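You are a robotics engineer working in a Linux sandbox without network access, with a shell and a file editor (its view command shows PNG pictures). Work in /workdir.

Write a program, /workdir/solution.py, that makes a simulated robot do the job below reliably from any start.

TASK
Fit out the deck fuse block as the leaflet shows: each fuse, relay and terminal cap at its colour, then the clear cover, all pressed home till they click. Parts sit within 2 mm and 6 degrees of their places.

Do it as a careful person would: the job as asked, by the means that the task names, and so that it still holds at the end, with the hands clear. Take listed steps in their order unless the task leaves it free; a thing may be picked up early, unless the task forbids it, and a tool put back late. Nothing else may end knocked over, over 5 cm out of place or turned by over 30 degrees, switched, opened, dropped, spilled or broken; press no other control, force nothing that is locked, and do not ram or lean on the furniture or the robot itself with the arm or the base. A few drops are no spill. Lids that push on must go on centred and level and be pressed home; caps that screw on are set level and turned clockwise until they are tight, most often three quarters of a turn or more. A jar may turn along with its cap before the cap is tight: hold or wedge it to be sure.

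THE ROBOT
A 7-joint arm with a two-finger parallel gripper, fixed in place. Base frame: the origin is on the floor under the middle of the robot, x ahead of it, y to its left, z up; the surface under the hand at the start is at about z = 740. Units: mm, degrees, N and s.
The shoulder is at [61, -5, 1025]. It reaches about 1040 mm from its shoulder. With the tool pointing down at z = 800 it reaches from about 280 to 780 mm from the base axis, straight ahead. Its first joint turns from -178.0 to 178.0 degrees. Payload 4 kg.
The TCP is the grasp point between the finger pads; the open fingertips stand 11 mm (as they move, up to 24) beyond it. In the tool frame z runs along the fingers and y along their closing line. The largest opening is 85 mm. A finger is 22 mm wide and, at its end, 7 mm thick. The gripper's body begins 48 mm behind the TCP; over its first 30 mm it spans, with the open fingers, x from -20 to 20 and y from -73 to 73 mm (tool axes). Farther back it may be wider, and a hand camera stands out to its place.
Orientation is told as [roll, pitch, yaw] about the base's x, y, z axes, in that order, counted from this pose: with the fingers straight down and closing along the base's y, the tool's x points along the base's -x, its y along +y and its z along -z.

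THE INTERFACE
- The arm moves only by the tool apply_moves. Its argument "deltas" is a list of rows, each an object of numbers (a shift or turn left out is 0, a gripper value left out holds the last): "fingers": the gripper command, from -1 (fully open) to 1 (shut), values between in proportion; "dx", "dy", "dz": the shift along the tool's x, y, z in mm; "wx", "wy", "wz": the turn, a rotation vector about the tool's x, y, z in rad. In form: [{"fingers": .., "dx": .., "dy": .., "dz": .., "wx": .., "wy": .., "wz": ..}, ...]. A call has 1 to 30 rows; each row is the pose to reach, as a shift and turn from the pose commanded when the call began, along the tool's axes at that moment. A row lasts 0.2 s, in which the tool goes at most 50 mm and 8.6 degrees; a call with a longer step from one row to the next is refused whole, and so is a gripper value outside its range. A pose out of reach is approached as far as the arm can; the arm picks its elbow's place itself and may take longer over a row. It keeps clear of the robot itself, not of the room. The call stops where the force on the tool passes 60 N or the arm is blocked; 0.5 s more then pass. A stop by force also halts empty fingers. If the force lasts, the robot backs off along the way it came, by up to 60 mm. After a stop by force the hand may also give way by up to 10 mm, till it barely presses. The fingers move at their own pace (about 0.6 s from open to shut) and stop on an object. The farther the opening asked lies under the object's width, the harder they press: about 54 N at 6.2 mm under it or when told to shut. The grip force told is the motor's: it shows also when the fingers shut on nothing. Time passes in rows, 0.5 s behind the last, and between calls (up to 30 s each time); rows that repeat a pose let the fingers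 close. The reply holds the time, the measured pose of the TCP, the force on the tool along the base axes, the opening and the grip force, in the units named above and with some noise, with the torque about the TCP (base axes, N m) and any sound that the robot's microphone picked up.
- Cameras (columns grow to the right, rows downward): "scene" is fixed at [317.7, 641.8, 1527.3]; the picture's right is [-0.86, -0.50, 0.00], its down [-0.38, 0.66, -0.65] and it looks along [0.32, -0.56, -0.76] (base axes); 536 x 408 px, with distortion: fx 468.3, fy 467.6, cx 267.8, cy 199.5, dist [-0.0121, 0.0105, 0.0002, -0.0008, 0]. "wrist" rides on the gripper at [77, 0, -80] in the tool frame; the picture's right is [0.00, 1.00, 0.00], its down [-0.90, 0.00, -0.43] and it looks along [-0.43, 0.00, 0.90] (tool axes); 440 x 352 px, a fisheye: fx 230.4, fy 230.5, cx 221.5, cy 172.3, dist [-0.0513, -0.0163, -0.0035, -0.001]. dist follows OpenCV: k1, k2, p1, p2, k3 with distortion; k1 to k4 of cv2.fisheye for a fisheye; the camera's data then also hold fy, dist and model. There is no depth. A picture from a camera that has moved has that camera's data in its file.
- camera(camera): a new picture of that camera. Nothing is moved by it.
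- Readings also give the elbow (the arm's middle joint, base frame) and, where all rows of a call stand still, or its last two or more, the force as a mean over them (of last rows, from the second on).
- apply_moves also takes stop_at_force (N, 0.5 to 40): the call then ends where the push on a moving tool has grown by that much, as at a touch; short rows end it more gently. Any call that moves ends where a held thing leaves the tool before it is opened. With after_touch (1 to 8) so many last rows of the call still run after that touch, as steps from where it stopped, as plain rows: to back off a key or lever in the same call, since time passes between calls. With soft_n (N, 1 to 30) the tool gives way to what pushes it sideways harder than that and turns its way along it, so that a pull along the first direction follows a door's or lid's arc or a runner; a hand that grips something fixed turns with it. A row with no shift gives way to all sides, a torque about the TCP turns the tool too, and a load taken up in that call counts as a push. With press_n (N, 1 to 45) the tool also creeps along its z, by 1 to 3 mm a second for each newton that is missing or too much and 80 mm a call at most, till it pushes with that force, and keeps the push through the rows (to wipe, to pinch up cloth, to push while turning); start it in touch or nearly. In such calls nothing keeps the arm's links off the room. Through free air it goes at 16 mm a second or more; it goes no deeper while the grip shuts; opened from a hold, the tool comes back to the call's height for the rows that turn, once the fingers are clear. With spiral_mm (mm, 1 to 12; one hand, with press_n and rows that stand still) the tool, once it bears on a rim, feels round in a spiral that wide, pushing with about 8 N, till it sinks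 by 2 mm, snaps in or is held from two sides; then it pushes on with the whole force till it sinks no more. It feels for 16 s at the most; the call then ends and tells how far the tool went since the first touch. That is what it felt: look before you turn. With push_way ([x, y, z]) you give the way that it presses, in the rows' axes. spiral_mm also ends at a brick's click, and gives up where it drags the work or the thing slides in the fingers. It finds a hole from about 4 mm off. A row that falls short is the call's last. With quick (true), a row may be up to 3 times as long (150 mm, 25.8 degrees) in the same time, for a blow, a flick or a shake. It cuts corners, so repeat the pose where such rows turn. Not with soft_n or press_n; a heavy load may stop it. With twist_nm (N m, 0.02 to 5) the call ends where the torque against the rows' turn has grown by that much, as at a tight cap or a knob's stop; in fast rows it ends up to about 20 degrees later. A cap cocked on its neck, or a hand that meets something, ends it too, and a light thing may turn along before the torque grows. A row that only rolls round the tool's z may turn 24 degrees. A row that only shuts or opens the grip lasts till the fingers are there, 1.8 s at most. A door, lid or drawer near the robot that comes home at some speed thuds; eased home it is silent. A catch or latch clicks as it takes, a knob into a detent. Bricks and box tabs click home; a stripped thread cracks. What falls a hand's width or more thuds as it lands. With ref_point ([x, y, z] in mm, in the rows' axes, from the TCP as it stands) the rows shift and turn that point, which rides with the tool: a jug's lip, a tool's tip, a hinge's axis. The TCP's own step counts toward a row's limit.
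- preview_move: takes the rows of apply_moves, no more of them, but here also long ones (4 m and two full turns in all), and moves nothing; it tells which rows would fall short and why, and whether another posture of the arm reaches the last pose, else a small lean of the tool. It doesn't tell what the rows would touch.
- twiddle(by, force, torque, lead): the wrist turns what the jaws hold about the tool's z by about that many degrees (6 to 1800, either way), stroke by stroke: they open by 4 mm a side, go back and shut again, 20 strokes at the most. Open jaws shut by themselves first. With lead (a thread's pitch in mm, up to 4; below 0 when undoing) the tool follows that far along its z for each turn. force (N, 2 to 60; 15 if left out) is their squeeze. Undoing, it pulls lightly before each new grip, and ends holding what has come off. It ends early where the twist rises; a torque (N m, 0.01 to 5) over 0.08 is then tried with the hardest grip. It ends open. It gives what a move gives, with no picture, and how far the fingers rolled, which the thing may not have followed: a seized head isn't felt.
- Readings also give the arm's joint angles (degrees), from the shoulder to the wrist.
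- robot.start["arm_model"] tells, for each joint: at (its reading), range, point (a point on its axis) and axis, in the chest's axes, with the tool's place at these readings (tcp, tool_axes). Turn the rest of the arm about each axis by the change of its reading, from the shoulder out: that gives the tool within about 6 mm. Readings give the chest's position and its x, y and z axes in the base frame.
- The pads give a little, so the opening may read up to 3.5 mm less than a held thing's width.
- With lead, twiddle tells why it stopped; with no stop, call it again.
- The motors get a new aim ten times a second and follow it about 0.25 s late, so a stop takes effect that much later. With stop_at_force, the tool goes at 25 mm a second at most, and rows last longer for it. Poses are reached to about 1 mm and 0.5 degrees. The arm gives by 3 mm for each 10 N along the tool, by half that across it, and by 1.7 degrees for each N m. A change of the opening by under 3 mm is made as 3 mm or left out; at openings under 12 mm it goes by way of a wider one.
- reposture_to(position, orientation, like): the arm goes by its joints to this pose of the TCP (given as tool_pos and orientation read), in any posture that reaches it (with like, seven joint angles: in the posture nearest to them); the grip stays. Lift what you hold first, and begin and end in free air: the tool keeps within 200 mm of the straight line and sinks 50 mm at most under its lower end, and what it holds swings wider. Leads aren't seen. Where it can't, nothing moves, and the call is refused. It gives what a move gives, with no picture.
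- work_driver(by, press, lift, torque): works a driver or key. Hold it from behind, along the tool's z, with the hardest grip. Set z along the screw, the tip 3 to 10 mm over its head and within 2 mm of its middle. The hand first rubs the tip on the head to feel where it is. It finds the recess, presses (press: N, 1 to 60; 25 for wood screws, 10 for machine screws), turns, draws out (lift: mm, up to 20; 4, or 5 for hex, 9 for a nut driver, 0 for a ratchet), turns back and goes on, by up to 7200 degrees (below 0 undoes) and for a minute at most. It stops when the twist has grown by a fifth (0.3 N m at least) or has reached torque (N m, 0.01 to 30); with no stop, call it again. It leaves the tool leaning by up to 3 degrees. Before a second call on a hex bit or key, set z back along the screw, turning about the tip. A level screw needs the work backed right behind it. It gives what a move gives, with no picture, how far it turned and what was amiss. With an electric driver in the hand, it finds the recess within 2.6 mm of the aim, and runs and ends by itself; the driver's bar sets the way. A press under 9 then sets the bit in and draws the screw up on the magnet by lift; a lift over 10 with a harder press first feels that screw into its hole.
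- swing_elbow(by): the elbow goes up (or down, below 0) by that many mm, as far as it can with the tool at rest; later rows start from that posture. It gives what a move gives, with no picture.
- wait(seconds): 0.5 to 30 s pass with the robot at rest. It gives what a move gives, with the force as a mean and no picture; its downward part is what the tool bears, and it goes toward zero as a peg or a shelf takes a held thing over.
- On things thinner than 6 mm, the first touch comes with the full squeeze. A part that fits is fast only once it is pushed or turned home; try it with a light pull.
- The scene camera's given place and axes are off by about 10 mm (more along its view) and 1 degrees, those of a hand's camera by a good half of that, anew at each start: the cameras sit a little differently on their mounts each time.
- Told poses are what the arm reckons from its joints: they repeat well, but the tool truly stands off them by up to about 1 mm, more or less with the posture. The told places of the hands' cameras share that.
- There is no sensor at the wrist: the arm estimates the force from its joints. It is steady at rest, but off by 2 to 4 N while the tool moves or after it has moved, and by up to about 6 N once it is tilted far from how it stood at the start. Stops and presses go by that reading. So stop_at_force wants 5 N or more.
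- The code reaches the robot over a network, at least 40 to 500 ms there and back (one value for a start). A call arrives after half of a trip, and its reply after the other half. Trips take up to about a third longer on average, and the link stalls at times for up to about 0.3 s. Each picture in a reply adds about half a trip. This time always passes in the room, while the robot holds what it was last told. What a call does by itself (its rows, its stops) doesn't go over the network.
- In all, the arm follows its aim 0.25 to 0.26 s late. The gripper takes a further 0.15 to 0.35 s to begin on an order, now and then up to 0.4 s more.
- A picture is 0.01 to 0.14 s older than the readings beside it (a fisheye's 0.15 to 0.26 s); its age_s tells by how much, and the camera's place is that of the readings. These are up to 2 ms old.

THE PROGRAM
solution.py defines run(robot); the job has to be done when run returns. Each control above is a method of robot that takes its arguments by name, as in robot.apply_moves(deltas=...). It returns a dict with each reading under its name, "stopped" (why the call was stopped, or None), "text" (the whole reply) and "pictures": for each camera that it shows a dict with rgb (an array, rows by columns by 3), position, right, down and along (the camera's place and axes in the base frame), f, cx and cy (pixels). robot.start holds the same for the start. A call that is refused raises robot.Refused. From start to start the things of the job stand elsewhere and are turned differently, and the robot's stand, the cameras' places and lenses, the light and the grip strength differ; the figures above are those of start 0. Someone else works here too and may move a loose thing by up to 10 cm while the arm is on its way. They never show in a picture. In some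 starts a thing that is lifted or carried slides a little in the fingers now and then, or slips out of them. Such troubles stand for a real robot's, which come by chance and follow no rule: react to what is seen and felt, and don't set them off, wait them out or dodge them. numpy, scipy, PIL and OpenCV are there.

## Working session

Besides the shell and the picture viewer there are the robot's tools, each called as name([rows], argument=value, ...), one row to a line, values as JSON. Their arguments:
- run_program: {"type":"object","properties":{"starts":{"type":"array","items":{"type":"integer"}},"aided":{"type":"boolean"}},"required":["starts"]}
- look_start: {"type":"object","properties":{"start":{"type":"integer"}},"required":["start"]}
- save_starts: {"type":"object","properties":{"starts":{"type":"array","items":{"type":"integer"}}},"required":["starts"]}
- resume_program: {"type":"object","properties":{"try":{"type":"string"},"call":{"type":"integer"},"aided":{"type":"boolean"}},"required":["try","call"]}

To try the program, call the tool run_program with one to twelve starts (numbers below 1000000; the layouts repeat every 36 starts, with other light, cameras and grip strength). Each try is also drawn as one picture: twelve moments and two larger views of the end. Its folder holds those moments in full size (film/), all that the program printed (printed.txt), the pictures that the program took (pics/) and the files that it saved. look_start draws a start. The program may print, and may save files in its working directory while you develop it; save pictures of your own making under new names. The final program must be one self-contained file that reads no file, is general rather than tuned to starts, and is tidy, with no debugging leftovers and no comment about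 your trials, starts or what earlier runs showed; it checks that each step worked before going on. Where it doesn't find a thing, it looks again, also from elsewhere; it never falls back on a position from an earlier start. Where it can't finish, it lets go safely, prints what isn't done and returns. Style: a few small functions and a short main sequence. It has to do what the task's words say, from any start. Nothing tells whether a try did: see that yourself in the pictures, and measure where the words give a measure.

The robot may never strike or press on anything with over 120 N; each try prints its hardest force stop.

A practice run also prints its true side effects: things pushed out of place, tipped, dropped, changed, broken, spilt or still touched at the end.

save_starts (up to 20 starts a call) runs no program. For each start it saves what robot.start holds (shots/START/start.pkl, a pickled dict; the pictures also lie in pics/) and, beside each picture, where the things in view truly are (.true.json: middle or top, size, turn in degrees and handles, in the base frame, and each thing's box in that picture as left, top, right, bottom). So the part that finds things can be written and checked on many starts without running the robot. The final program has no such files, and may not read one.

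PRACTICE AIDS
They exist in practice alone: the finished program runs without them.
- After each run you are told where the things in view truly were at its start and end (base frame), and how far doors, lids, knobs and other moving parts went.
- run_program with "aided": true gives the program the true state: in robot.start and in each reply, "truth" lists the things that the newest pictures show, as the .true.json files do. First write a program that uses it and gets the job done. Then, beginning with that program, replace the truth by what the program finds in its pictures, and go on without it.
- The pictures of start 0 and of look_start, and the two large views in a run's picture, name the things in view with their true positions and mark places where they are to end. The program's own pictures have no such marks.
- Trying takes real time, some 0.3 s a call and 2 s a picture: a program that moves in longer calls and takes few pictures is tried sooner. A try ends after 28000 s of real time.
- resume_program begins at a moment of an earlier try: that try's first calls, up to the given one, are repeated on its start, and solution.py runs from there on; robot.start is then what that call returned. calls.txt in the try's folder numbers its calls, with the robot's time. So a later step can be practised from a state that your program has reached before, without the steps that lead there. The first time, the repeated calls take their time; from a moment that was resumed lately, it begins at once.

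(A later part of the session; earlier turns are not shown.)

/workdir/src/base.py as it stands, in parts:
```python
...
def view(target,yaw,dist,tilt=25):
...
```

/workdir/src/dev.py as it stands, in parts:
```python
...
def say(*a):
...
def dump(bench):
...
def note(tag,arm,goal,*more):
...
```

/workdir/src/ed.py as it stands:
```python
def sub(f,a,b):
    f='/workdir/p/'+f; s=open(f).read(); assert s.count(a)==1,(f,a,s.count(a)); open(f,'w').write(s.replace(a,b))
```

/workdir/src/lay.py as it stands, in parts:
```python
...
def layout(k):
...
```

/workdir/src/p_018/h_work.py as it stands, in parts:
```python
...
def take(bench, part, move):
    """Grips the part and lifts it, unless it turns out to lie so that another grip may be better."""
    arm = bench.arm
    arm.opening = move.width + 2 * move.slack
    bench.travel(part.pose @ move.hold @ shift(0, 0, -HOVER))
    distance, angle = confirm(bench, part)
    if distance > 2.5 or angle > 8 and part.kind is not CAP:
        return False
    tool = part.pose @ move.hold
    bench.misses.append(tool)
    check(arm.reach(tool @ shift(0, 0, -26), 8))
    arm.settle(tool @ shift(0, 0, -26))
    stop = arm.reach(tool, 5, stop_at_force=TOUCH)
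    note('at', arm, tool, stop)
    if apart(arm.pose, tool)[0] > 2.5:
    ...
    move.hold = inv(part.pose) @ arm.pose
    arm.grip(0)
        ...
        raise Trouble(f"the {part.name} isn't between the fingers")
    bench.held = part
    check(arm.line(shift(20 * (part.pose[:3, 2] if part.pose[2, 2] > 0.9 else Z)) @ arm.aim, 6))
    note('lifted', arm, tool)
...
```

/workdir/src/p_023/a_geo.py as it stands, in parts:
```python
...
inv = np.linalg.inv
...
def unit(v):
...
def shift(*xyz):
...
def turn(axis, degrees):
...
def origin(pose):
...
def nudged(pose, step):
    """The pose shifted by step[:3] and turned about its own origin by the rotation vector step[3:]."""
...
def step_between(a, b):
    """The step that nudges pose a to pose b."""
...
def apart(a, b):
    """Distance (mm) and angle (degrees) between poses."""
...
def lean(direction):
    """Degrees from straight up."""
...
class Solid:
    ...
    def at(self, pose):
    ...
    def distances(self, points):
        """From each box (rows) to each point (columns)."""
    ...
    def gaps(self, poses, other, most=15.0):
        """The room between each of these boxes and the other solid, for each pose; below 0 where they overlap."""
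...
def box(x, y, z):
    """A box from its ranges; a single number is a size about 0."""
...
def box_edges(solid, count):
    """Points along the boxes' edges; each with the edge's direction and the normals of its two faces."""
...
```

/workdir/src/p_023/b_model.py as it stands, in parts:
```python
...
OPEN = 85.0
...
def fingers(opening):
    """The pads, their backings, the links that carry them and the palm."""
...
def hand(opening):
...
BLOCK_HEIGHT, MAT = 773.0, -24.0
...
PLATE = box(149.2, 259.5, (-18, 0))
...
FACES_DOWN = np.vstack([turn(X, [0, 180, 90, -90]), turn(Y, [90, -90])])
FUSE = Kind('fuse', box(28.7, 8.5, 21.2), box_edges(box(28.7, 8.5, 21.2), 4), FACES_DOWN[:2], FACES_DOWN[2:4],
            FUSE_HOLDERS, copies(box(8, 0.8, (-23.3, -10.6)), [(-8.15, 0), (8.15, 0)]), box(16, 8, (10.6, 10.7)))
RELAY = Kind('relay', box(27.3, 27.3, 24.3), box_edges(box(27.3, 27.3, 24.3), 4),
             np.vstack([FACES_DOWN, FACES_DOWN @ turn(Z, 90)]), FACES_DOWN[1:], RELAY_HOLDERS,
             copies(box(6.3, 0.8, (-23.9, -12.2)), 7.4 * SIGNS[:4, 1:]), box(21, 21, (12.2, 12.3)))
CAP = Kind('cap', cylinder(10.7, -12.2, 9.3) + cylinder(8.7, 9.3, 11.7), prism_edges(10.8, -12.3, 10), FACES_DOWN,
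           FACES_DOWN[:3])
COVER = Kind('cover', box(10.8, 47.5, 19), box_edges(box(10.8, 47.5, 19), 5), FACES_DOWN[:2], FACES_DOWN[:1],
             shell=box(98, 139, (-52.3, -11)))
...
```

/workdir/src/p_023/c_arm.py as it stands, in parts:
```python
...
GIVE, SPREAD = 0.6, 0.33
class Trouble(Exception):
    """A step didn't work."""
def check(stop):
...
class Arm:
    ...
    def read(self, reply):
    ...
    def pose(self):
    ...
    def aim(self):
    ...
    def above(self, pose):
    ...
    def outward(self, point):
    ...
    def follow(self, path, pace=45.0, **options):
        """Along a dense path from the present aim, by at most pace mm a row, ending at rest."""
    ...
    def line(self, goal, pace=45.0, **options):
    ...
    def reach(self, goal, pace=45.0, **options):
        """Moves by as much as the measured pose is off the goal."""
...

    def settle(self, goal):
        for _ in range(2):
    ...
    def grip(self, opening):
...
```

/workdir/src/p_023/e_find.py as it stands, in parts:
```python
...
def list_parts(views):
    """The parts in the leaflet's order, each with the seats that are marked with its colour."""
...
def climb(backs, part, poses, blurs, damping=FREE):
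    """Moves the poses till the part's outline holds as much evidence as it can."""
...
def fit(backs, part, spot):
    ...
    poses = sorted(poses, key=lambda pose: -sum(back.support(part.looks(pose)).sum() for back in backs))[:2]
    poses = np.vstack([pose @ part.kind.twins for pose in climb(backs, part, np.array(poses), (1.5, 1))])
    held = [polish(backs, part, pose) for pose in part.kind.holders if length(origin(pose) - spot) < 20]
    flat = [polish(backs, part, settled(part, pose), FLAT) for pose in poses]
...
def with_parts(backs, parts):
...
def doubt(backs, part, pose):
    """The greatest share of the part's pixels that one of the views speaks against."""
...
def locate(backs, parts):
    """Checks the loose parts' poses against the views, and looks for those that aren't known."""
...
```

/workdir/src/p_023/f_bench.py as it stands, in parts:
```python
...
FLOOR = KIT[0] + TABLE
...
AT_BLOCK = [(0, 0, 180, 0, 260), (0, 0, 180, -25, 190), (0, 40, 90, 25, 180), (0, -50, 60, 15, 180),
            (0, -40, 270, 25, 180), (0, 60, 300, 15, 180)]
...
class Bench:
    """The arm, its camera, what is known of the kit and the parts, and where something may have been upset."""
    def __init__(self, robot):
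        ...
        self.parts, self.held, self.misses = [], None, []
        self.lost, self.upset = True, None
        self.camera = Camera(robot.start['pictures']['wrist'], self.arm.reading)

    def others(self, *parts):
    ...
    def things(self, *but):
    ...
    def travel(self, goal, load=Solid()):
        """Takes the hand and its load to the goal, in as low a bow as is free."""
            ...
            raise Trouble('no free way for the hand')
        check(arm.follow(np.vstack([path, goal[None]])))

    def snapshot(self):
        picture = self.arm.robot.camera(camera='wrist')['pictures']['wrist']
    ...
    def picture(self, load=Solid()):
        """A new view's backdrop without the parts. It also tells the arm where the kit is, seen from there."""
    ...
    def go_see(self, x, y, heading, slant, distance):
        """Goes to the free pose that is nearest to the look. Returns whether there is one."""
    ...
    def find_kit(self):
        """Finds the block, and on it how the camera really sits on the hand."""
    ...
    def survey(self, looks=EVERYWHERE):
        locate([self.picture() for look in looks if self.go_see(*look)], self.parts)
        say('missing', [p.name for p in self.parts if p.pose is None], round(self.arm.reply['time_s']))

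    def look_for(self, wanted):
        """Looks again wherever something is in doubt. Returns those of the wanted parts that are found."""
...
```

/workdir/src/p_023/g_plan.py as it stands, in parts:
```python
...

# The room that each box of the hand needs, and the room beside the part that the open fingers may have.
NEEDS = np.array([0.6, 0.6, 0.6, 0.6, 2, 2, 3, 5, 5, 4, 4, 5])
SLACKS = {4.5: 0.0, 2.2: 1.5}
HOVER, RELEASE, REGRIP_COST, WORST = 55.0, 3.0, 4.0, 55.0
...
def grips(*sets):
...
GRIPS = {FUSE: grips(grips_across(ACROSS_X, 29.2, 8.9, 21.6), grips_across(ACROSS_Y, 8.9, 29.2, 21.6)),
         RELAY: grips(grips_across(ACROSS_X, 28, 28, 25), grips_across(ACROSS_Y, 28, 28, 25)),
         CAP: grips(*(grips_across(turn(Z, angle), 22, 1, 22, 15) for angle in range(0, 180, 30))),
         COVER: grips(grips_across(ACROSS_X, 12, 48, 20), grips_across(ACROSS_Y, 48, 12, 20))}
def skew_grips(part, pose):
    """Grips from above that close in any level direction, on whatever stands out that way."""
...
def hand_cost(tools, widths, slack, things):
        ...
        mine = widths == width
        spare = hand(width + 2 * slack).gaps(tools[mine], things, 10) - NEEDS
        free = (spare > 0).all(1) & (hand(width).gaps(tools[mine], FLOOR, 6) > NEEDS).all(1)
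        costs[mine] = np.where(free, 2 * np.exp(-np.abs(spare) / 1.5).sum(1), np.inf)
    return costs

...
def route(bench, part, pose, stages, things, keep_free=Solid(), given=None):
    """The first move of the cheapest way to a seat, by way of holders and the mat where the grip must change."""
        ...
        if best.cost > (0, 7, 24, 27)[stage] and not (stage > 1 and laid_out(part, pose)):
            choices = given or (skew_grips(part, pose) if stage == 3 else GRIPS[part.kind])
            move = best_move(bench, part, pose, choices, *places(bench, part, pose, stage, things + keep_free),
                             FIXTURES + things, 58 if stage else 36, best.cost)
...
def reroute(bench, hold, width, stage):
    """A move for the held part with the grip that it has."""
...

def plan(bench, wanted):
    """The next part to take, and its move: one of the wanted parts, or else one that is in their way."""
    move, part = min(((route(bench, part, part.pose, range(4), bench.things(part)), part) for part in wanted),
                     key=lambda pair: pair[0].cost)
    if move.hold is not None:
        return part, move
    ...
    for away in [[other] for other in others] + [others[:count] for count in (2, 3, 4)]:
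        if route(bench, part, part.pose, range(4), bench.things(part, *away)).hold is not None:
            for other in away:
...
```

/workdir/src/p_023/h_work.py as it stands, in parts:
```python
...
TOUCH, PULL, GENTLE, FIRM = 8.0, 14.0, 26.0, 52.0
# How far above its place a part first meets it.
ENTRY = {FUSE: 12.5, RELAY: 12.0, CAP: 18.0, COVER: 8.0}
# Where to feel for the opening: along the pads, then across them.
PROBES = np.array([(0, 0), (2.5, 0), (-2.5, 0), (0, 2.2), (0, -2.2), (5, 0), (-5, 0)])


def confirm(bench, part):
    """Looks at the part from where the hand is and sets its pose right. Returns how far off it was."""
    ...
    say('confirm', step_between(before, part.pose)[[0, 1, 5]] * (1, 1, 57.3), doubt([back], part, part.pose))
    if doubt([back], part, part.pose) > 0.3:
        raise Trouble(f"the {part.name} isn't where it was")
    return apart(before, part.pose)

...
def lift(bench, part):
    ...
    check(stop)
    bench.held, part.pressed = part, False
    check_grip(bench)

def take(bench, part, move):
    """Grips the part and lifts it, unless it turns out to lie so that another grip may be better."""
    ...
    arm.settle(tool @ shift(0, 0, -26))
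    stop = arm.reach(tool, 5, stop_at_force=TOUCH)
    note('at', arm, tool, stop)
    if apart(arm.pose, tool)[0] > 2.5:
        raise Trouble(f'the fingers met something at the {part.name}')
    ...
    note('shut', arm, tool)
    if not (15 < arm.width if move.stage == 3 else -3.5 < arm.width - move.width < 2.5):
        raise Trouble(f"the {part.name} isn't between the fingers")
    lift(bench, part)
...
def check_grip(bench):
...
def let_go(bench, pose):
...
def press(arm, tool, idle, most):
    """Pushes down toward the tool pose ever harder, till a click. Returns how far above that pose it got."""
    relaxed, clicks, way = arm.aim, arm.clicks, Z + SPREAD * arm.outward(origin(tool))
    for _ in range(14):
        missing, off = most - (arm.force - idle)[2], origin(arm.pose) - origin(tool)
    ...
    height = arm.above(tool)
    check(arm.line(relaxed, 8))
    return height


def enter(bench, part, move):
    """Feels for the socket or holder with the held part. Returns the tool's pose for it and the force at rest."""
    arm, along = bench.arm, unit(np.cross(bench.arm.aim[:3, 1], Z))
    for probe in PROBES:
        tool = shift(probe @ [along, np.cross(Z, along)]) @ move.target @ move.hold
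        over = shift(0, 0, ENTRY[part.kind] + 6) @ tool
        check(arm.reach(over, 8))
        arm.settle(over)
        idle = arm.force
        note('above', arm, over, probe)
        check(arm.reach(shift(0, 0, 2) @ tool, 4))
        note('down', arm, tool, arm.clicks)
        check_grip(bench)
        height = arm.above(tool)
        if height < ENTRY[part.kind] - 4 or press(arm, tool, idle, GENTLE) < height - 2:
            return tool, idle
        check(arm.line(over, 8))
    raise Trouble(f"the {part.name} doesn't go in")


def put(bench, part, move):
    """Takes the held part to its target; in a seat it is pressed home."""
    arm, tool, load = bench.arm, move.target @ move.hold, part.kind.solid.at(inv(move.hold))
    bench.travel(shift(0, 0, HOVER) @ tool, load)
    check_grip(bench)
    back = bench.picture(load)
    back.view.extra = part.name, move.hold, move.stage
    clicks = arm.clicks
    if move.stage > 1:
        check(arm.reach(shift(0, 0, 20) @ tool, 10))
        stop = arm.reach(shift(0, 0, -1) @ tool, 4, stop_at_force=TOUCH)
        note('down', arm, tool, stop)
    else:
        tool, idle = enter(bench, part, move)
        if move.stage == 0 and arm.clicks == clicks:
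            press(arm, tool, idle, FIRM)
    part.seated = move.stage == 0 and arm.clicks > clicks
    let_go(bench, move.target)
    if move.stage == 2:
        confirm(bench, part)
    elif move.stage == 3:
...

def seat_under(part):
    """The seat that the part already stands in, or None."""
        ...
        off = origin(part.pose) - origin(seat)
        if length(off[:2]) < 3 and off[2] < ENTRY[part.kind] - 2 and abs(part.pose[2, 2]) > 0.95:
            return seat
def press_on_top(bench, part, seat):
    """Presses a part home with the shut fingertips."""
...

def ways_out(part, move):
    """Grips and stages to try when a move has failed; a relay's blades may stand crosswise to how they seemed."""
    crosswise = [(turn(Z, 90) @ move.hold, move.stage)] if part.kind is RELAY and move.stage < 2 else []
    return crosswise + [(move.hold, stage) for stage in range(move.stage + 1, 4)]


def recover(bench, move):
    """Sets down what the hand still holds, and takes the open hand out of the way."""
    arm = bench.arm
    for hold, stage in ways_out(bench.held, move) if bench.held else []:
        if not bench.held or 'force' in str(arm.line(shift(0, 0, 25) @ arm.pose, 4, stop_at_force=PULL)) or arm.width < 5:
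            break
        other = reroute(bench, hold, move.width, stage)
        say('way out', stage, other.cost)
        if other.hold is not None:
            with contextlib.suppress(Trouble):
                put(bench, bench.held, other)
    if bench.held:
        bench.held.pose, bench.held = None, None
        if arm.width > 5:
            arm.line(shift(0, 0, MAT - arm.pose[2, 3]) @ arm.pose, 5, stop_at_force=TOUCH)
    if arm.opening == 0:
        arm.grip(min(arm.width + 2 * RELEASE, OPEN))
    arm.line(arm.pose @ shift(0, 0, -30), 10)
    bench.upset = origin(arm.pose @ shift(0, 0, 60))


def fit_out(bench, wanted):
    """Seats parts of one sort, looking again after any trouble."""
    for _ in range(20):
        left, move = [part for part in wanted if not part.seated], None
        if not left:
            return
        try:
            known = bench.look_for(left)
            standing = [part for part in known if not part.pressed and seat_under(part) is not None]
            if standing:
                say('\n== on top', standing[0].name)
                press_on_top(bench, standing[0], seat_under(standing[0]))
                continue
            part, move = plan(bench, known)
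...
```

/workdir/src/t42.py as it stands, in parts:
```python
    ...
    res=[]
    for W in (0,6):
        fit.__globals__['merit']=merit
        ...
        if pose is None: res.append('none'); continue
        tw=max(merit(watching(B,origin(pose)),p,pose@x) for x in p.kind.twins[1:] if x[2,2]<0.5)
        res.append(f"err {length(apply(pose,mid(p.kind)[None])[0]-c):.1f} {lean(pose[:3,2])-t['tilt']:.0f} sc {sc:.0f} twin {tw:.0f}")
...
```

View /workdir/v/a.png

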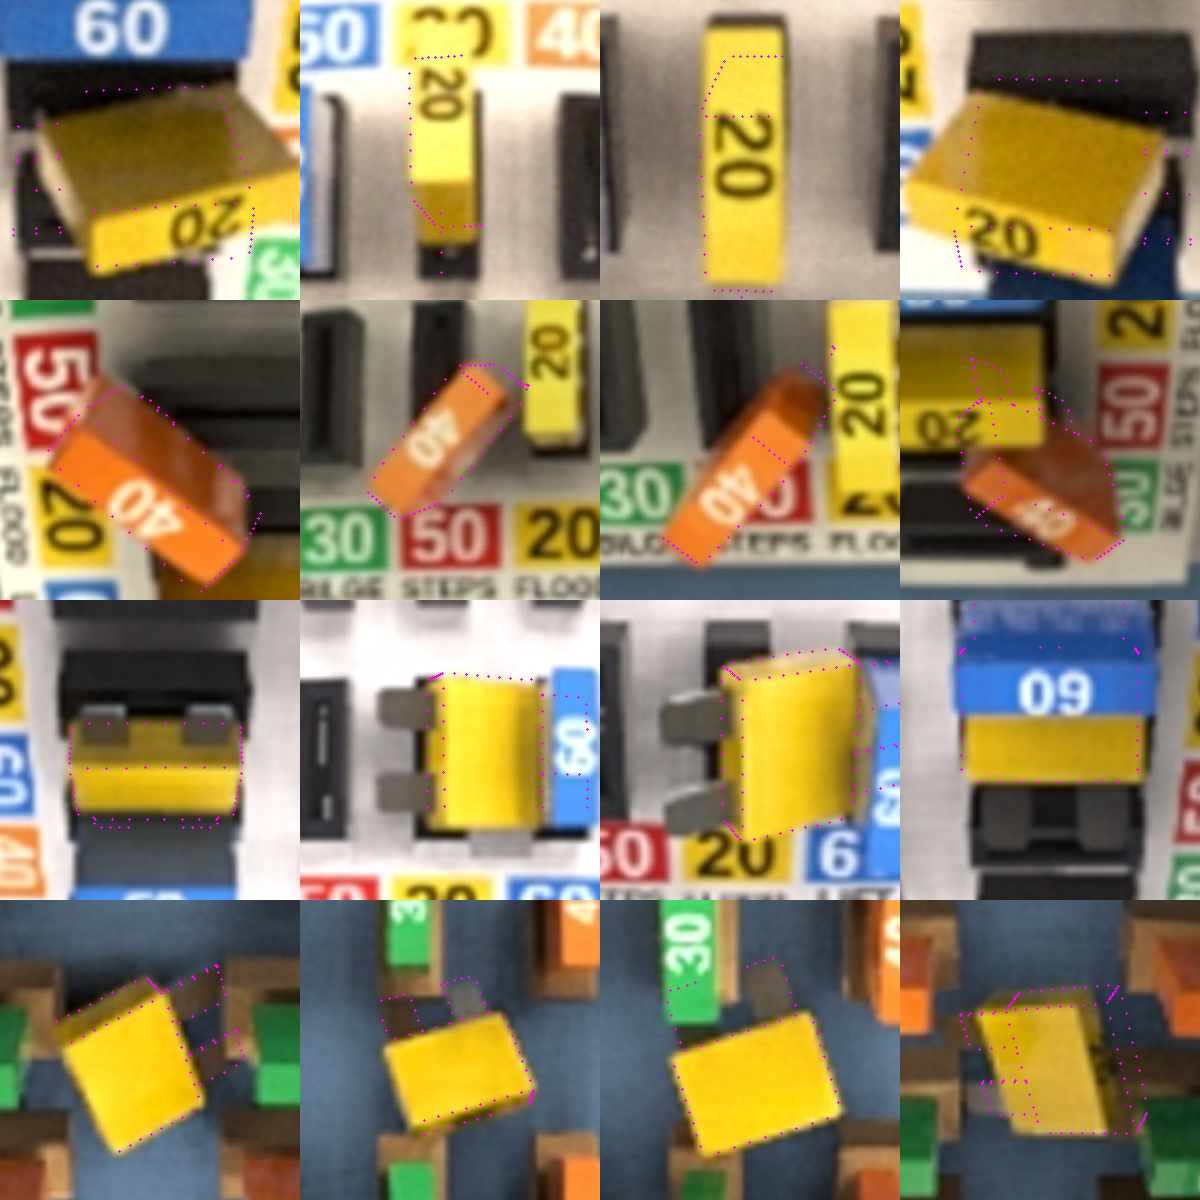

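```bash
cd /workdir/src; export OMP_NUM_THREADS=1; python - <<'E'
from ed import sub
sub('b_model.py',"box_edges(box(28.7, 8.5, 21.2), 4), FACES_DOWN[:2], FACES_DOWN[2:4],","box_edges(box(28.7, 8.5, 21.2), 4), FACES_DOWN[[0, 1, 4, 5]], FACES_DOWN[2:4],")
sub('e_find.py',"""    poses = np.vstack([pose @ part.kind.twins for pose in climb(backs, part, np.array(poses), (1.5, 1))])
""","""    poses = climb(backs, part, np.vstack([pose @ part.kind.twins for pose in poses]), (3, 2, 1.5, 1))
""")
E
sed -i 's/for W in (0,6):/for W in (0,):/; s/if x\[2,2\]<0.5/if x[2,2]<-0.5/' t42.py; (time python t42.py 023_start45 023_start50 023_start71 023_start41 023_start55 023_start57 018_start12 018_start31) > /tmp/a.txt 2>&1 &
cat cal.py | head -40; time python t16.py; wait; cat /tmp/a.txt
```

```text
from P import *
RUNS=sorted(os.path.basename(r) for r in glob.glob('/workdir/runs/01[12]_start*')+glob.glob('/workdir/runs/ds_start*'))
def calibrated(r,log=False):
    L=load(r); cam=Camera(L[0]['pic'],L[0]['tool'])
    V=[View(cam,l['pic'],np.eye(4),l['width']) for l in L]
    for v,l in zip(V,L): v.tag=l['tag']; v.truth=l['truth']
    f=f'/workdir/runs/{r}/cal.pkl'
    if os.path.exists(f) and not log:
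        K,cam.mount=pickle.load(open(f,'rb'))
        for v,k in zip(V,K): v.place(k)
        return V
    B0=spot_block(V[0],773); W=[v for v in V if v.tag[0]=='block']
    for v in V: v.place(B0)
    B=calibrate(W); Q=[]; m0=cam.mount
    for v in V: v.place(B); Q.append(register(v,Solid()))
    if log:
        s=step_between(cam.told_mount,cam.mount); s0=step_between(m0,cam.mount)
        e=np.array([origin(v.tool)-origin(inv(B)@v.reading) for v in V])
        print(r,origin(B),np.degrees(step_between(np.eye(4),B)[5]).round(2),np.r_[s[:3],np.degrees(s[3:])].round(1),np.mean([agreement(*v.match(moved(pad_edges(v.opening),v.tool),1.5)[1:],1) for v in V]).round(2),np.abs(e).max(0).round(1),np.round([min(Q),np.median(Q)],2))
    pickle.dump(([v.kit for v in V],cam.mount),open(f,'wb'))
    return V
if __name__=='__main__':
    for r in RUNS: calibrated(r,True)
ORG=np.load('/workdir/src/origins.npy')
def truths(r,V,i=-1):
    o=np.r_[ORG[int(r.split('start')[1])%36],773]; T=json.load(open(f"/workdir/shots/{int(r.split('start')[1])%36}/pics/000_scene.true.json"))['things']
    return [dict(name=t['name'],c=np.array(t['centre'])-o,tilt=t.get('tilt',0)) for t in T]
def crops(B,solid,point,n=6,half=32,scale=4,hues=True):
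    out=[];o2=[]
    E=box_edges(solid,7)
    for b in watching(B,point,n):
        v=b.view; c=v.project(point).round().astype(int)
        def cut(im,interp):
            M=np.float32([[scale,0,(half-c[0]+0.5)*scale-0.5],[0,scale,(half-c[1]+0.5)*scale-0.5]])
            return cv2.warpAffine(im,M,(2*half*scale,)*2,flags=interp)
        im=cut((255*(v.rgb/255)**0.7).astype(np.uint8),cv2.INTER_CUBIC); h=cut(showh(v.hues),0)
        e=E[v.facing(E)[0]>0]; e=e[~solid.grown(-0.3).hides(v.eye,e[:,0])]
        for p in v.project(e[:,0]):
            q=tuple(((p-c+half+0.5)*scale-0.5).round().astype(int)); cv2.circle(h,q,1,(255,0,255),-1); cv2.circle(im,q,0,(255,0,255),-1)
        out.append(im); o2.append(h)
Still running in the background as job /tmp/bash_jobs.1000/0c8fbe26a64d (pid 6064).
```

```bash
cd /workdir; grep -rh -o "stopped in row [0-9]*: [^\"]*" runs/*/calls.txt runs/*/printed.txt runs/*/dev.txt 2>/dev/null | sed 's/row [0-9]*/row N/; s/[0-9.]* mm/X mm/g' | sort | uniq -c | sort -rn | head -20 | cut -c1-400; head -c 1500 runs/023_start57/calls.txt
```

```text
     18 stopped in row N: the held thing left the tool; the commanded pose is now the measured one
     14 stopped in row N: the arm was blocked; the commanded pose is
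     10 stopped in row N: the force on the tool changed by as much a
      5 stopped in row N: it sank and bears again, or is held from two sides; the commanded pose is now the measured one []
      3 stopped in row N: the force on the tool passed its limit at 74 N (the readings are from after the stop); the commanded pose is now the measured one
      3 stopped in row N: the force on the tool changed by as much as was asked; the commanded pose now lies on the row's line, as far along as the tool got
      3 stopped in row N: the arm was blocked (hand on something out
      2 stopped in row N: the force on the tool passed its limit at 73 N (the readings are from after the stop); the commanded pose is now the measured one
      2 stopped in row N: the force on the tool passed its limit at 64 N (the readings are from after the stop); the commanded pose is now the measured one
      2 stopped in row N: the force on the tool passed its limit at 62 N (the readings are from after the stop); the commanded pose is now the measured one
      1 stopped in row N: the held thing left the tool; the commanded pose is now the measured one []
      1 stopped in row N: the held thing left the tool; th 
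      1 stopped in row N: the force on the tool passed its limit at 88 N (the readings are from after the stop); the commanded pose is now the measured one
      1 stopped in row N: the force on the tool passed its limit at 72 N (the readings are from after the stop); the commanded pose is now the measured one
      1 stopped in row N: the force on the tool passed its limit at 71 N (the readings are from after the stop); the commanded pose is now the measured one
      1 stopped in row N: the force on the tool passed its limit at 63 N (the readings are from after the stop); the commanded pose is now the measured one
      1 stopped in row N: the force on the tool passed its limit at 61 N (the readings are from after the stop); the commanded pose is now the measured one
      1 stopped in row N: the force on the tool passed its limit at 60 N (the readings are from after the stop); the commanded pose is now the measured one
      1 stopped in row N: the arm was blocked; the commanded pose is now the measured one
      1 stopped in row N: the arm was blocked (hand on something outside); the commanded pose is now the measured one
1 7.5 s reposture_to
2 7.6 s camera
3 10.1 s apply_moves
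4 10.2 s camera
5 12.6 s apply_moves
6 12.7 s camera
7 17.1 s apply_moves
8 17.2 s camera
9 19.1 s apply_moves
10 19.4 s camera
11 25.8 s apply_moves
12 25.9 s camera
13 27.8 s apply_moves
14 27.9 s camera
15 31.6 s apply_moves
16 31.7 s camera
17 33.4 s apply_moves
18 33.5 s camera
19 37.1 s apply_moves
20 37.2 s camera
21 38.9 s apply_moves
22 39.0 s camera
23 42.6 s apply_moves
24 42.7 s camera
25 44.8 s apply_moves
26 44.9 s camera
27 48.5 s apply_moves
28 48.6 s camera
29 52.2 s apply_moves
30 52.3 s camera
31 54.3 s apply_moves
32 54.4 s camera
33 56.9 s apply_moves
34 57.0 s camera
35 59.0 s apply_moves
36 59.1 s camera
37 61.3 s apply_moves
38 61.4 s camera
39 65.2 s apply_moves
40 65.3 s camera
41 67.3 s apply_moves
42 67.4 s camera
43 69.4 s apply_moves
44 69.5 s camera
45 71.5 s apply_moves
46 71.5 s camera
47 75.1 s apply_moves
48 75.2 s camera
49 77.2 s apply_moves
50 77.3 s camera
51 79.3 s apply_moves
52 79.4 s camera
53 81.4 s apply_moves
54 81.5 s camera
55 114.8 s apply_moves
56 115.0 s camera
57 117.0 s apply_moves
58 119.3 s apply_moves
59 120.7 s apply_moves
60 123.9 s apply_moves
61 127.5 s apply_moves
62 127.6 s camera
63 129.6 s apply_moves
64 131.8 s apply_moves
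65 133.2 s apply_moves
66 135.5 s apply_moves
67 135.6 s camera
68 142.5 s apply_moves
69 142.6 s camera
70 144.7 s apply_moves
71 145.9 s apply_moves
72 147.1 s apply_moves
73 149.3 s apply_moves
74 150.7 s apply_moves
75 153.9 s apply_
```

```bash
tail -n +41 /tmp/bash_jobs.1000/0c8fbe26a64d/stdout | cut -c1-170; cat /tmp/bash_jobs.1000/0c8fbe26a64d/stderr
```

```text
011_start14 35.5 [1417, 1346, 1122, 430, 484, 809, 634, 644, 442, 695, 575, 597, 589, 426, 592, 279]
   6 yellow fuse [-125.75  408.69  -18.05] 87.5 err [ 0.6  -0.8   1.68] 90 [604.] 0.13
   14 clear cover [  28.68 -287.99   28.3 ] 0.0 err [-0.32  0.01  0.8 ] 0 [-410.  389.  -20.] 1.0
011_start6 39.5 [1302, 1133, 1109, 662, 521, 639, 604, 646, 484, 619, 700, 631, 440, 462, 388, 267]
012_start0 43.5 [1676, 1324, 1131, 578, 514, 776, 835, 806, 584, 736, 819, 701, 656, 412, 492, 315]
   2 black relay [  13.52 -264.86   20.88] 128.2 err [ -74.44 -460.83   34.41] 90 [ -99.  -62. -150.] 0.72
   6 yellow fuse [-86.31 428.65 -22.72] 109.3 err [0.25 0.33 0.34] 111 [504.] 0.4
   14 clear cover [ 185.12 -137.94   19.3 ] 0.0 err [175.12 122.06  -8.2 ] 0 [ -556. -1072.  -168.] 0.96
012_start11 45.1 [1560, 1222, -61, 508, 536, 673, 503, 512, 471, 853, 624, 668, 649, 388, -167, 339]
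012_start12 44.5 [1617, 1274, 1065, 588, 571, 732, 613, 571, 584, 663, 642, 722, 615, 341, 507, 240]
   8 orange fuse [-44.91 263.09   0.41] 0.2 err [0.08 0.09 0.16] 0 [487.] 0.33
012_start16 43.1 [1360, 1281, 1102, 786, 517, 783, 771, 566, 486, 997, 676, 631, 547, 417, 563, 299]
012_start20 39.2 [1653, 1513, 1365, 592, 621, 878, 661, 759, 592, 939, 638, 846, 620, 423, 572, 405]
   3 blue fuse [-117.03  149.02  -19.45] 90.0 err [-0.43 -0.21  0.55] 90 [633.] 0.57
012_start23 42.4 [1269, 1252, 935, 633, 589, 790, 712, 559, 607, 985, 791, 645, 598, 395, 522, 273]
012_start29 45.4 [1258, 1113, 1093, 726, 498, 803, 729, 602, 511, 910, 739, 678, 595, 382, 508, 319]
   0 grey relay [ 77.06 248.61 -10.05] 90.0 err [ 0.29  0.31 -0.05] 90 [1067.] 1.0
012_start31 41.1 [1067, 1173, 622, 692, 508, 752, 536, 510, 433, 610, 601, 641, 629, 376, 448, 288]
012_start33 45.8 [1356, 1310, 1023, 585, 557, 854, 713, 820, 610, 925, 784, 703, 622, 437, 522, 359]
012_start34 45.2 [1530, 1320, 1005, 480, 433, 837, 633, 840, 508, 899, 682, 699, 617, 449, 542, 307]
012_start35 45.8 [1596, 1400, 1193, 616, 566, 700, 546, 972, 599, 858, 656, 724, 630, 496, 497, 306]
012_start9 46.1 [1606, 1272, 1147, 558, 599, 759, 784, 600, 603, 950, 963, 725, 633, 462, 424, 257]
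45 45 yellow fuse [-44. 360. -10.] 90 err 0.2 -0 sc 1168 twin 826
45 45 green fuse [-79. 290. -12.] 77 err 0.6 -1 sc 920 twin 737
45 45 green fuse [-37. 378. -19.] 90 err 0.4 0 sc 368 twin 148
45 45 black relay [ 15. 404.  -9.] 90 err 0.8 0 sc 1375 twin 1119
45 51 yellow fuse [-23.  48.  18.] 90 err 1.1 -1 sc 1189 twin 1158
45 57 yellow fuse [-26.  47.  20.] 118 err 13.0 -51 sc 921 twin 888
45 63 yellow fuse [-26.  43.  27.] 124 err 0.9 -1 sc 1147 twin 1052
45 69 yellow fuse [-26.  65.  17.] 81 err 0.6 1 sc 1213 twin 1160
45 75 yellow fuse [-29.  39.  27.] 132 err 0.6 -2 sc 1045 twin 947
45 81 yellow fuse [-26.  59.  19.] 90 err 12.2 3 sc 1162 twin 1153
50 31 blue fuse [-144.   35.  -20.] 90 err 1.5 0 sc 1239 twin 771
50 48 yellow fuse [-144.  117.  -20.] 90 err 1.2 0 sc 1191 twin 719
50 59 orange fuse [-26.  13.  16.] 16 err 1.7 3 sc 1371 twin 679
50 99 black relay [  9. 260.  -9.] 90 err 1.5 0 sc 1577 twin 1433
50 107 black relay [ 59. 285.  -5.] 107 err 1.6 1 sc 2066 twin 1793
50 124 blue fuse [-24. -27.   4.] 90 err 5.0 -17 sc 194 twin 149
50 160 blue fuse [-22. -28.   4.] 90 err 8.6 -49 sc 164 twin 19
71 31 blue fuse [-145.   34.  -20.] 90 err 0.8 -0 sc 1146 twin 732
71 44 orange fuse [-42.  71.  18.] 0 err 1.0 2 sc 618 twin 287
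71 50 orange fuse [-34.  65.  15.] 32 err 0.6 -2 sc 911 twin 656
71 57 orange fuse [-132.  202.   -8.] 141 err 1.1 0 sc 629 twin 558
41 38 yellow fuse [30. 74. 24.] 22 err 1.2 0 sc 1282 twin 1024
41 46 yellow fuse [-145.  -37.   -9.] 90 err 1.0 0 sc 534 twin 484
41 56 orange fuse [-27.  -1.  24.] 5 err 0.8 -1 sc 1446 twin 958
55 34 yellow fuse [-37. 143. -10.] 36 err 0.3 2 sc 770 twin 649
57 38 blue fuse [-158.  213.  -14.] 108 err 0.9 -1 sc 898 twin 616
57 38 red fuse [-150.  229.  -20.] 90 err 2.9 6 sc 771 twin 595
57 55 yellow fuse [-145.  104.  -20.] 90 err 0.9 -3 sc 984 twin 668
57 80 red fuse [-144.   34.  -20.] 90 err 1.1 -2 sc 1188 twin 777
12 76 black cap [ -81. -223.  -12.] 0 err 1.2 0 sc 695 twin 531
31 31 blue fuse [-146.  -24.  -20.] 90 err 1.6 -0 sc 1086 twin 656
31 62 red fuse [-118.   76.  -20.] 90 err 1.8 -0 sc 1249 twin 798

real	0m36.714s
user	0m35.945s
sys	0m0.302s

real	10m35.233s
user	10m57.735s
sys	0m5.398s
```

```bash
cd /workdir/src; python - <<'E'
from ed import sub
# arm
sub('c_arm.py',"""    def settle(self, goal):""","""    def feel(self, goal, pace, force):
        \"\"\"Moves toward the goal till something resists with that force. Returns whether it did.\"\"\"
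        stop = self.reach(goal, pace, stop_at_force=force)
        check(stop if 'as was asked' not in str(stop) else None)
        return bool(stop)

    def settle(self, goal):""")
sub('f_bench.py',"""        check(arm.follow(np.vstack([path, goal[None]])))
""","""        check(arm.follow(np.vstack([path, goal[None]])))
        arm.command = nudged(arm.command, 0.5 * step_between(arm.command, arm.reading))
""")
# planner: the shut pads must be free too
sub('g_plan.py',"""NEEDS = np.array([0.6, 0.6, 0.6, 0.6, 2, 2, 3, 5, 5, 4, 4, 5])""","""NEEDS = np.array([0.6, 0.6, 0.6, 0.6, 2, 2, 3, 5, 5, 4, 4, 5, 0.3, 0.3])""")
sub('g_plan.py',"""        spare = hand(width + 2 * slack).gaps(tools[mine], things, 10) - NEEDS
        free = (spare > 0).all(1) & (hand(width).gaps(tools[mine], FLOOR, 6) > NEEDS).all(1)
        costs[mine] = np.where(free, 2 * np.exp(-np.abs(spare) / 1.5).sum(1), np.inf)
""","""        spare = (hand(width + 2 * slack) + fingers(width)[:2]).gaps(tools[mine], things, 10) - NEEDS
        free = (spare > 0).all(1) & (hand(width).gaps(tools[mine], FLOOR, 6) > NEEDS[:-2]).all(1)
        costs[mine] = np.where(free, 2 * np.exp(-np.abs(spare[:, :-2]) / 1.5).sum(1), np.inf)
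""")
sub('g_plan.py',"""# The room that each box of the hand needs, and""","""# The room that each box of the open hand and each shut pad needs, and""")
sub('g_plan.py',"""            choices = given or (skew_grips(part, pose) if stage == 3 else GRIPS[part.kind])
""","""            choices = given or (grips(skew_grips(part, pose), GRIPS[part.kind]) if stage == 3 else GRIPS[part.kind])
""")
sub('g_plan.py',"""def plan(bench, wanted):
    \"\"\"The next part to take, and its move: one of the wanted parts, or else one that is in their way.\"\"\"
    move, part = min(((route(bench, part, part.pose, range(4), bench.things(part)), part) for part in wanted),
                     key=lambda pair: pair[0].cost)
""","""def first_move(bench, part, things):
    \"\"\"A part that has fallen on the block goes to the mat first, where its blades can be seen.\"\"\"
    fallen = part.kind in (FUSE, RELAY) and PLATE.distances(origin(part.pose)[None] * (1, 1, 0)).min() < 5
    return route(bench, part, part.pose, range(2 * fallen, 4), things)


def plan(bench, wanted):
    \"\"\"The next part to take, and its move: one of the wanted parts, or else one that is in their way.\"\"\"
    move, part = min(((first_move(bench, part, bench.things(part)), part) for part in wanted), key=lambda pair: pair[0].cost)
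""")
sub('g_plan.py',"""        if route(bench, part, part.pose, range(4), bench.things(part, *away)).hold is not None:""","""        if first_move(bench, part, bench.things(part, *away)).hold is not None:""")
E
cat t24.py | head -60
```

```text
from lay import *
for k in map(int,sys.argv[1:]):
    b=layout(k)
    if b is None: continue
    out=[]; t=time.time()
    for n in range(60):
        if all(p.seated for p in b.parts): break
        first=[p for p in b.parts if not p.seated][0]; C=[p for p in b.parts if not p.seated and p.name==first.name]
        try: p,m=plan(b,C)
        except Trouble:
            p=C[0]; out.append(f'!!{p.name}@{origin(p.pose).round()}'); p.pose=places(b,p,p.pose,0,Solid())[0][0]; p.seated=True; continue
        if m.stage>1 or m.cost>6+12*m.stage or p not in C: out.append(('*' if p not in C else '')+f'{p.name[:3]}{p.kind.name[0]}{m.stage}:{m.cost:.0f}(w{m.width:.0f},{lean(-(p.pose@m.hold)[:3,2]):.0f})')
        p.pose=m.target; p.seated=m.stage==0
    print(k,n,round(time.time()-t),' '.join(out),flush=True)
```

```bash
cd /workdir/src; python - <<'E'
from ed import sub
sub('h_work.py',"""# How far above its place a part first meets it.
ENTRY = {FUSE: 12.5, RELAY: 12.0, CAP: 18.0, COVER: 8.0}
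# Where to feel for the opening: along the pads, then across them.
PROBES = np.array([(0, 0), (2.5, 0), (-2.5, 0), (0, 2.2), (0, -2.2), (5, 0), (-5, 0)])
""","""# How far above its place a part meets the rim of its socket or holder, its stud or its posts.
RIMS = {FUSE: 12.8, RELAY: 12.0, CAP: 18.0, COVER: 8.0}
# Where to feel for the opening: along the pads and across them.
PROBES = np.array([(0, 0), (3, 0), (-3, 0), (0, 0), (0, 2.2), (0, -2.2), (5.5, 0)])
""")
sub('h_work.py',"""    if doubt([back], part, part.pose) > 0.3:
        raise Trouble(f"the {part.name} isn't where it was")
""","""    if doubt([back], part, part.pose) > 0.3 or apart(before, part.pose)[0] > 6:
        raise Trouble(f"the {part.name} isn't where it was")
""")
sub('h_work.py',"""    if not (15 < arm.width if move.stage == 3 else -3.5 < arm.width - move.width < 2.5):
""","""    if not (arm.width > min(move.width - 3.5, 15) if move.stage > 1 else -3.5 < arm.width - move.width < 2.5):
""")
s=open('/workdir/p/h_work.py').read()
a=s.index('def enter('); b=s.index('def seat_under(')
s=s[:a]+'''def enter(bench, part, move):
    """Feels for the opening with the held part. Returns the tool's pose for it and the force at rest."""
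    arm, rim, clicks = bench.arm, RIMS[part.kind], bench.arm.clicks
    along = unit(np.cross(arm.aim[:3, 1], Z))
    along *= np.copysign(1, -along @ arm.aim[:3, 2])
    for probe in PROBES:
        tool = shift(probe @ [along, np.cross(Z, along)]) @ move.target @ move.hold
        over = shift(0, 0, RIMS[part.kind] + 10) @ tool
        check(arm.reach(over, 8))
        arm.settle(over)
        idle = arm.force
        note('above', arm, over, probe)
        arm.feel(shift(0, 0, -1) @ tool, 2, TOUCH)
        note('down', arm, tool, arm.clicks)
        check_grip(bench)
        height = arm.above(tool)
        rim = max(rim, height)
        beside = height < rim - 10.3 and move.stage == 0 and part.kind in (FUSE, RELAY)
        inside = not beside and (height < rim - 4 or height < rim - 1.3 and press(arm, tool, idle, GENTLE) < height - 2)
        if inside or arm.clicks > clicks:
            return tool, idle
        check(arm.line(shift(0, 0, -arm.above(over)) @ arm.aim, 5, stop_at_force=PULL))
    raise Trouble(f"the {part.name} doesn't go in")


def put(bench, part, move):
    """Takes the held part to its target; in a seat it is pressed home."""
    arm, tool, load = bench.arm, move.target @ move.hold, part.kind.solid.at(inv(move.hold))
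    bench.travel(shift(0, 0, HOVER) @ tool, load)
    check_grip(bench)
    back = bench.picture(load)
    back.view.extra = part.name, move.hold, move.stage
    clicks = arm.clicks
    if move.stage > 1:
        check(arm.reach(shift(0, 0, 20) @ tool, 10))
        arm.feel(shift(0, 0, -1) @ tool, 3, TOUCH)
        note('down', arm, tool)
    else:
        tool, idle = enter(bench, part, move)
    if move.stage == 0:
        if arm.clicks == clicks:
            press(arm, tool, idle, FIRM)
        if arm.clicks == clicks:
            raise Trouble(f"the {part.name} doesn't click home")
        part.seated = True
    let_go(bench, move.target)
    if move.stage == 2:
        confirm(bench, part)
    elif move.stage == 3:
        part.pose, bench.upset = None, origin(move.target)


'''+s[b:]
a=s.index('def ways_out(')
s=s[:a]+'''def ways_out(part, move):
    """Grips and stages to try when a move has failed; a relay's blades may stand crosswise to how they seemed."""
    crosswise = [(turn(Z, 90) @ move.hold, move.stage)] if part.kind is RELAY and move.stage < 2 else []
    return crosswise + [(move.hold, stage) for stage in (2, 3) if stage > move.stage]


def recover(bench, move):
    """Sets down what the hand still holds, and takes the open hand out of the way."""
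    arm = bench.arm
    for hold, stage in ways_out(bench.held, move) if bench.held else []:
        if not bench.held or arm.line(shift(0, 0, 30) @ arm.aim, 4, stop_at_force=PULL) or arm.width < 5:
            break
        other = reroute(bench, hold, move.width, stage)
        say('way out', stage, other.cost)
        if other.hold is not None:
            with contextlib.suppress(Trouble):
                put(bench, bench.held, other)
    if bench.held and arm.width > 5:
        arm.line(shift(0, 0, MAT - arm.pose[2, 3]) @ arm.aim, 4, stop_at_force=TOUCH)
    if arm.opening == 0:
        arm.grip(min(arm.width + 2 * RELEASE, OPEN))
    arm.line(arm.aim @ shift(0, 0, -30), 10)
    bench.held, bench.upset = None, origin(arm.pose @ shift(0, 0, 60))


def fit_out(bench, wanted):
    """Seats parts of one sort, looking afresh after any trouble."""
    for _ in range(24):
        left = [part for part in wanted if not part.seated]
        if not left:
            return
        suspects, move = left, None
        try:
            known = bench.look_for(left)
            suspects = [part for part in known if not part.pressed and seat_under(part) is not None][:1]
            if suspects:
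                say('\\n== on top', suspects[0].name)
                press_on_top(bench, suspects[0], seat_under(suspects[0]))
                continue
            suspects = left
            part, move = plan(bench, known)
            suspects = [part]
            say('\\n==', part.name, origin(part.pose).round(), 'st', move.stage, 'cost', round(move.cost), 'w', move.width, move.slack, 'sl', round(lean(-(part.pose @ move.hold)[:3, 2])), round(lean(-(move.target @ move.hold)[:3, 2])), origin(move.target).round(), 't', round(bench.arm.reply['time_s']), 'pic', len(_LOG))
            if take(bench, part, move):
                put(bench, part, move)
        except Trouble as trouble:
            say('TROUBLE', trouble)
            recover(bench, move)
            for part in suspects:
                part.pose = part.pose if part.seated else None
    raise Trouble(f"the {wanted[0].name} can't be seated")
'''
s=s.replace('ENTRY[part.kind] - 2','RIMS[part.kind] - 2')
open('/workdir/p/h_work.py','w').write(s)
E
grep -n ENTRY ../p/*.py
```

```text
(no output)
```

```bash
cd /workdir/src; python - <<'E'
from ed import sub
sub('h_work.py',"""    relaxed, clicks, way = arm.aim, arm.clicks, Z + SPREAD * arm.outward(origin(tool))
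""","""    relaxed, first, clicks, way = arm.aim, arm.above(tool), arm.clicks, Z + SPREAD * arm.outward(origin(tool))
""")
sub('h_work.py',"""    check(arm.line(relaxed, 8))
""","""    check(arm.line(shift(0, 0, height - first - 1) @ relaxed, 8))
""")
sub('h_work.py',"""    bench.held, part.pressed = part, False
""","""    bench.held = part
""")
sub('h_work.py',"""    arm = bench.arm
    arm.opening = move.width + 2 * move.slack
""","""    arm, part.pressed = bench.arm, False
    arm.opening = move.width + 2 * move.slack
""")
sub('h_work.py',"""    stop = arm.reach(tool, 5, stop_at_force=TOUCH)
    note('at', arm, tool, stop)
""","""    stop = arm.feel(tool, 5, TOUCH)
    note('at', arm, tool, stop)
""")
sub('f_bench.py',"""        self.lost, self.upset = True, None
""","""        self.lost, self.upset, self.aside = True, None, np.zeros(5)
        self.dice = np.random.default_rng(0)
""")
sub('f_bench.py',"""        locate([self.picture() for look in looks if self.go_see(*look)], self.parts)
""","""        \"\"\"Finds the loose parts; the next survey will look from a little elsewhere.\"\"\"
        looks, self.aside = looks + self.aside, self.dice.uniform(-1, 1, 5) * (15, 15, 20, 6, 0)
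        locate([self.picture() for look in looks if self.go_see(*look)], self.parts)
""")
sub('f_bench.py',"""    def look_for(self, wanted):""","""    def check_seats(self):
        \"\"\"Looks over the block; a part that isn't seen in its seat is to be found and seated again.\"\"\"
        backs = [self.picture() for look in AT_BLOCK[2:5] if self.go_see(*look)]
        for part in [part for part in self.parts if part.seated and backs]:
            say('seat', part.name, doubt(with_parts(backs, self.others(part)), part, part.pose))
            if doubt(with_parts(backs, self.others(part)), part, part.pose) > 0.55:
                part.pose, part.seated = None, False

    def look_for(self, wanted):""")
open('/workdir/p/z_main.py','w').write('''def fit_in_order(bench, parts):
    for _, wanted in itertools.groupby(parts, lambda part: part.name):
        fit_out(bench, list(wanted))


def run(robot):
    bench = Bench(robot)
    try:
        bench.parts = list_parts(bench.find_kit())
        bench.survey()
        fit_in_order(bench, bench.parts[:-1])
        bench.check_seats()
        fit_in_order(bench, bench.parts)
        print('All parts have clicked home.')
    except Trouble as trouble:
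        print(f'Stopped: {trouble}. Not seated:', ', '.join(part.name for part in bench.parts if not part.seated) or 'all')
    finally:
        bench.arm.line(shift(0, 0, 80) @ bench.arm.aim)
        bench.snapshot()
        dump(bench)
''')
E
export OMP_NUM_THREADS=1; (python t24.py 0 9 12 16 20 23 29 33 34 35 14 > /tmp/a.txt 2>&1 &  python t24.py 1 2 3 4 5 7 8 10 13 15 17 18 > /tmp/b.txt 2>&1; wait); cat /tmp/a.txt /tmp/b.txt
```

```text
0 24 13 yelf3:26(w34,0) gref2:22(w29,8) blar3:28(w28,15)
Traceback (most recent call last):
  File "/workdir/src/t24.py", line 9, in <module>
    try: p,m=plan(b,C)
             ~~~~^^^^^
  File "/workdir/p/g_plan.py", line 169, in plan
    move, part = min(((first_move(bench, part, bench.things(part)), part) for part in wanted), key=lambda pair: pair[0].cost)
                 ~~~^^^^^^^^^^^^^^^^^^^^^^^^^^^^^^^^^^^^^^^^^^^^^^^^^^^^^^^^^^^^^^^^^^^^^^^^^^^^^^^^^^^^^^^^^^^^^^^^^^^^^^^^^
  File "/workdir/p/g_plan.py", line 169, in <genexpr>
    move, part = min(((first_move(bench, part, bench.things(part)), part) for part in wanted), key=lambda pair: pair[0].cost)
                       ~~~~~~~~~~^^^^^^^^^^^^^^^^^^^^^^^^^^^^^^^^^
  File "/workdir/p/g_plan.py", line 163, in first_move
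    fallen = part.kind in (FUSE, RELAY) and PLATE.distances(origin(part.pose)[None] * (1, 1, 0)).min() < 5
                                                            ~~~~~~^^^^^^^^^^^
  File "/workdir/p/a_geo.py", line 46, in origin
    return pose[..., :3, 3]
           ~~~~^^^^^^^^^^^^
TypeError: 'NoneType' object is not subscriptable
Traceback (most recent call last):
  File "/workdir/src/t24.py", line 9, in <module>
    try: p,m=plan(b,C)
             ~~~~^^^^^
  File "/workdir/p/g_plan.py", line 169, in plan
    move, part = min(((first_move(bench, part, bench.things(part)), part) for part in wanted), key=lambda pair: pair[0].cost)
                 ~~~^^^^^^^^^^^^^^^^^^^^^^^^^^^^^^^^^^^^^^^^^^^^^^^^^^^^^^^^^^^^^^^^^^^^^^^^^^^^^^^^^^^^^^^^^^^^^^^^^^^^^^^^^
  File "/workdir/p/g_plan.py", line 169, in <genexpr>
    move, part = min(((first_move(bench, part, bench.things(part)), part) for part in wanted), key=lambda pair: pair[0].cost)
                       ~~~~~~~~~~^^^^^^^^^^^^^^^^^^^^^^^^^^^^^^^^^
  File "/workdir/p/g_plan.py", line 163, in first_move
    fallen = part.kind in (FUSE, RELAY) and PLATE.distances(origin(part.pose)[None] * (1, 1, 0)).min() < 5
                                                            ~~~~~~^^^^^^^^^^^
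  File "/workdir/p/a_geo.py", line 46, in origin
    return pose[..., :3, 3]
           ~~~~^^^^^^^^^^^^
TypeError: 'NoneType' object is not subscriptable
```

```bash
cd /workdir/src; cat lay.py; python - <<'E'
from lay import *
for k in range(36):
    b=layout(k)
    if b: print(k,[p.name for p in b.parts if p.pose is None],end='; ')
E
```

```text
from cal import *
CN={v:k for k,v in COLOURS.items()}
class FakeRobot: pass
LAB=dict(zip(FUSE_SOCKETS,(BLUE,YELLOW,ORANGE,GREEN,RED,GREEN,RED,YELLOW,BLUE,ORANGE)))
def seats(p):
    if p.kind is FUSE: return shift(np.array([(x,y,24.1) for (x,y),c in LAB.items() if c==p.colour]))
    if p.kind is RELAY: return shift(np.array([(x,y,25.8) for x,y in RELAY_SOCKETS if (x==0)==(p.colour==LIGHT)]))
    if p.kind is CAP: return shift(np.array([(32 if p.colour==RED else -32,-106,18.5)]))
    return shift(np.array([(0,50,52.3)]))
def layout(k):
    rb=FakeRobot(); rb.start=pickle.load(open(f'/workdir/shots/{k}/start.pkl','rb')); b=Bench(rb)
    f=sorted(glob.glob(f'/workdir/runs/01[5-6]_start{k}/run.pkl'))
    if f: D=pickle.load(open(f[-1],'rb')); P=[x[:2] for x in D['parts']]
    else:
        f=glob.glob(f'/workdir/runs/01[12]_start{k}/poses.pkl')
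        if not f: return None
        P=pickle.load(open(f[0],'rb'))
    b.arm.kit=shift(*ORG[k],773)
    for n,q in P:
        p=Part(KINDS[n.split()[1]],CN.get(n.split()[0],DARK)); p.pose=q; p.seats=seats(p); b.parts.append(p)
    if k==11:
        b.parts[2].pose=shift(88,200,-10)@turn(X,90); b.parts[14].pose=shift(10,-260,28.3)
    order={FUSE:0,RELAY:1,CAP:2,COVER:3}
    b.parts.sort(key=lambda p:(order[p.kind],list(COLOURS).index(p.colour)*(-1 if p.kind is CAP else 1)))
    return b
0 []; 1 ['yellow fuse']; 2 []; 3 ['blue fuse']; 4 []; 5 ['blue fuse']; 6 []; 7 []; 8 []; 9 ['red fuse']; 10 []; 11 []; 12 []; 13 []; 14 []; 15 []; 16 []; 17 []; 18 []; 20 []; 23 []; 29 []; 31 []; 33 []; 34 []; 35 []; 
```

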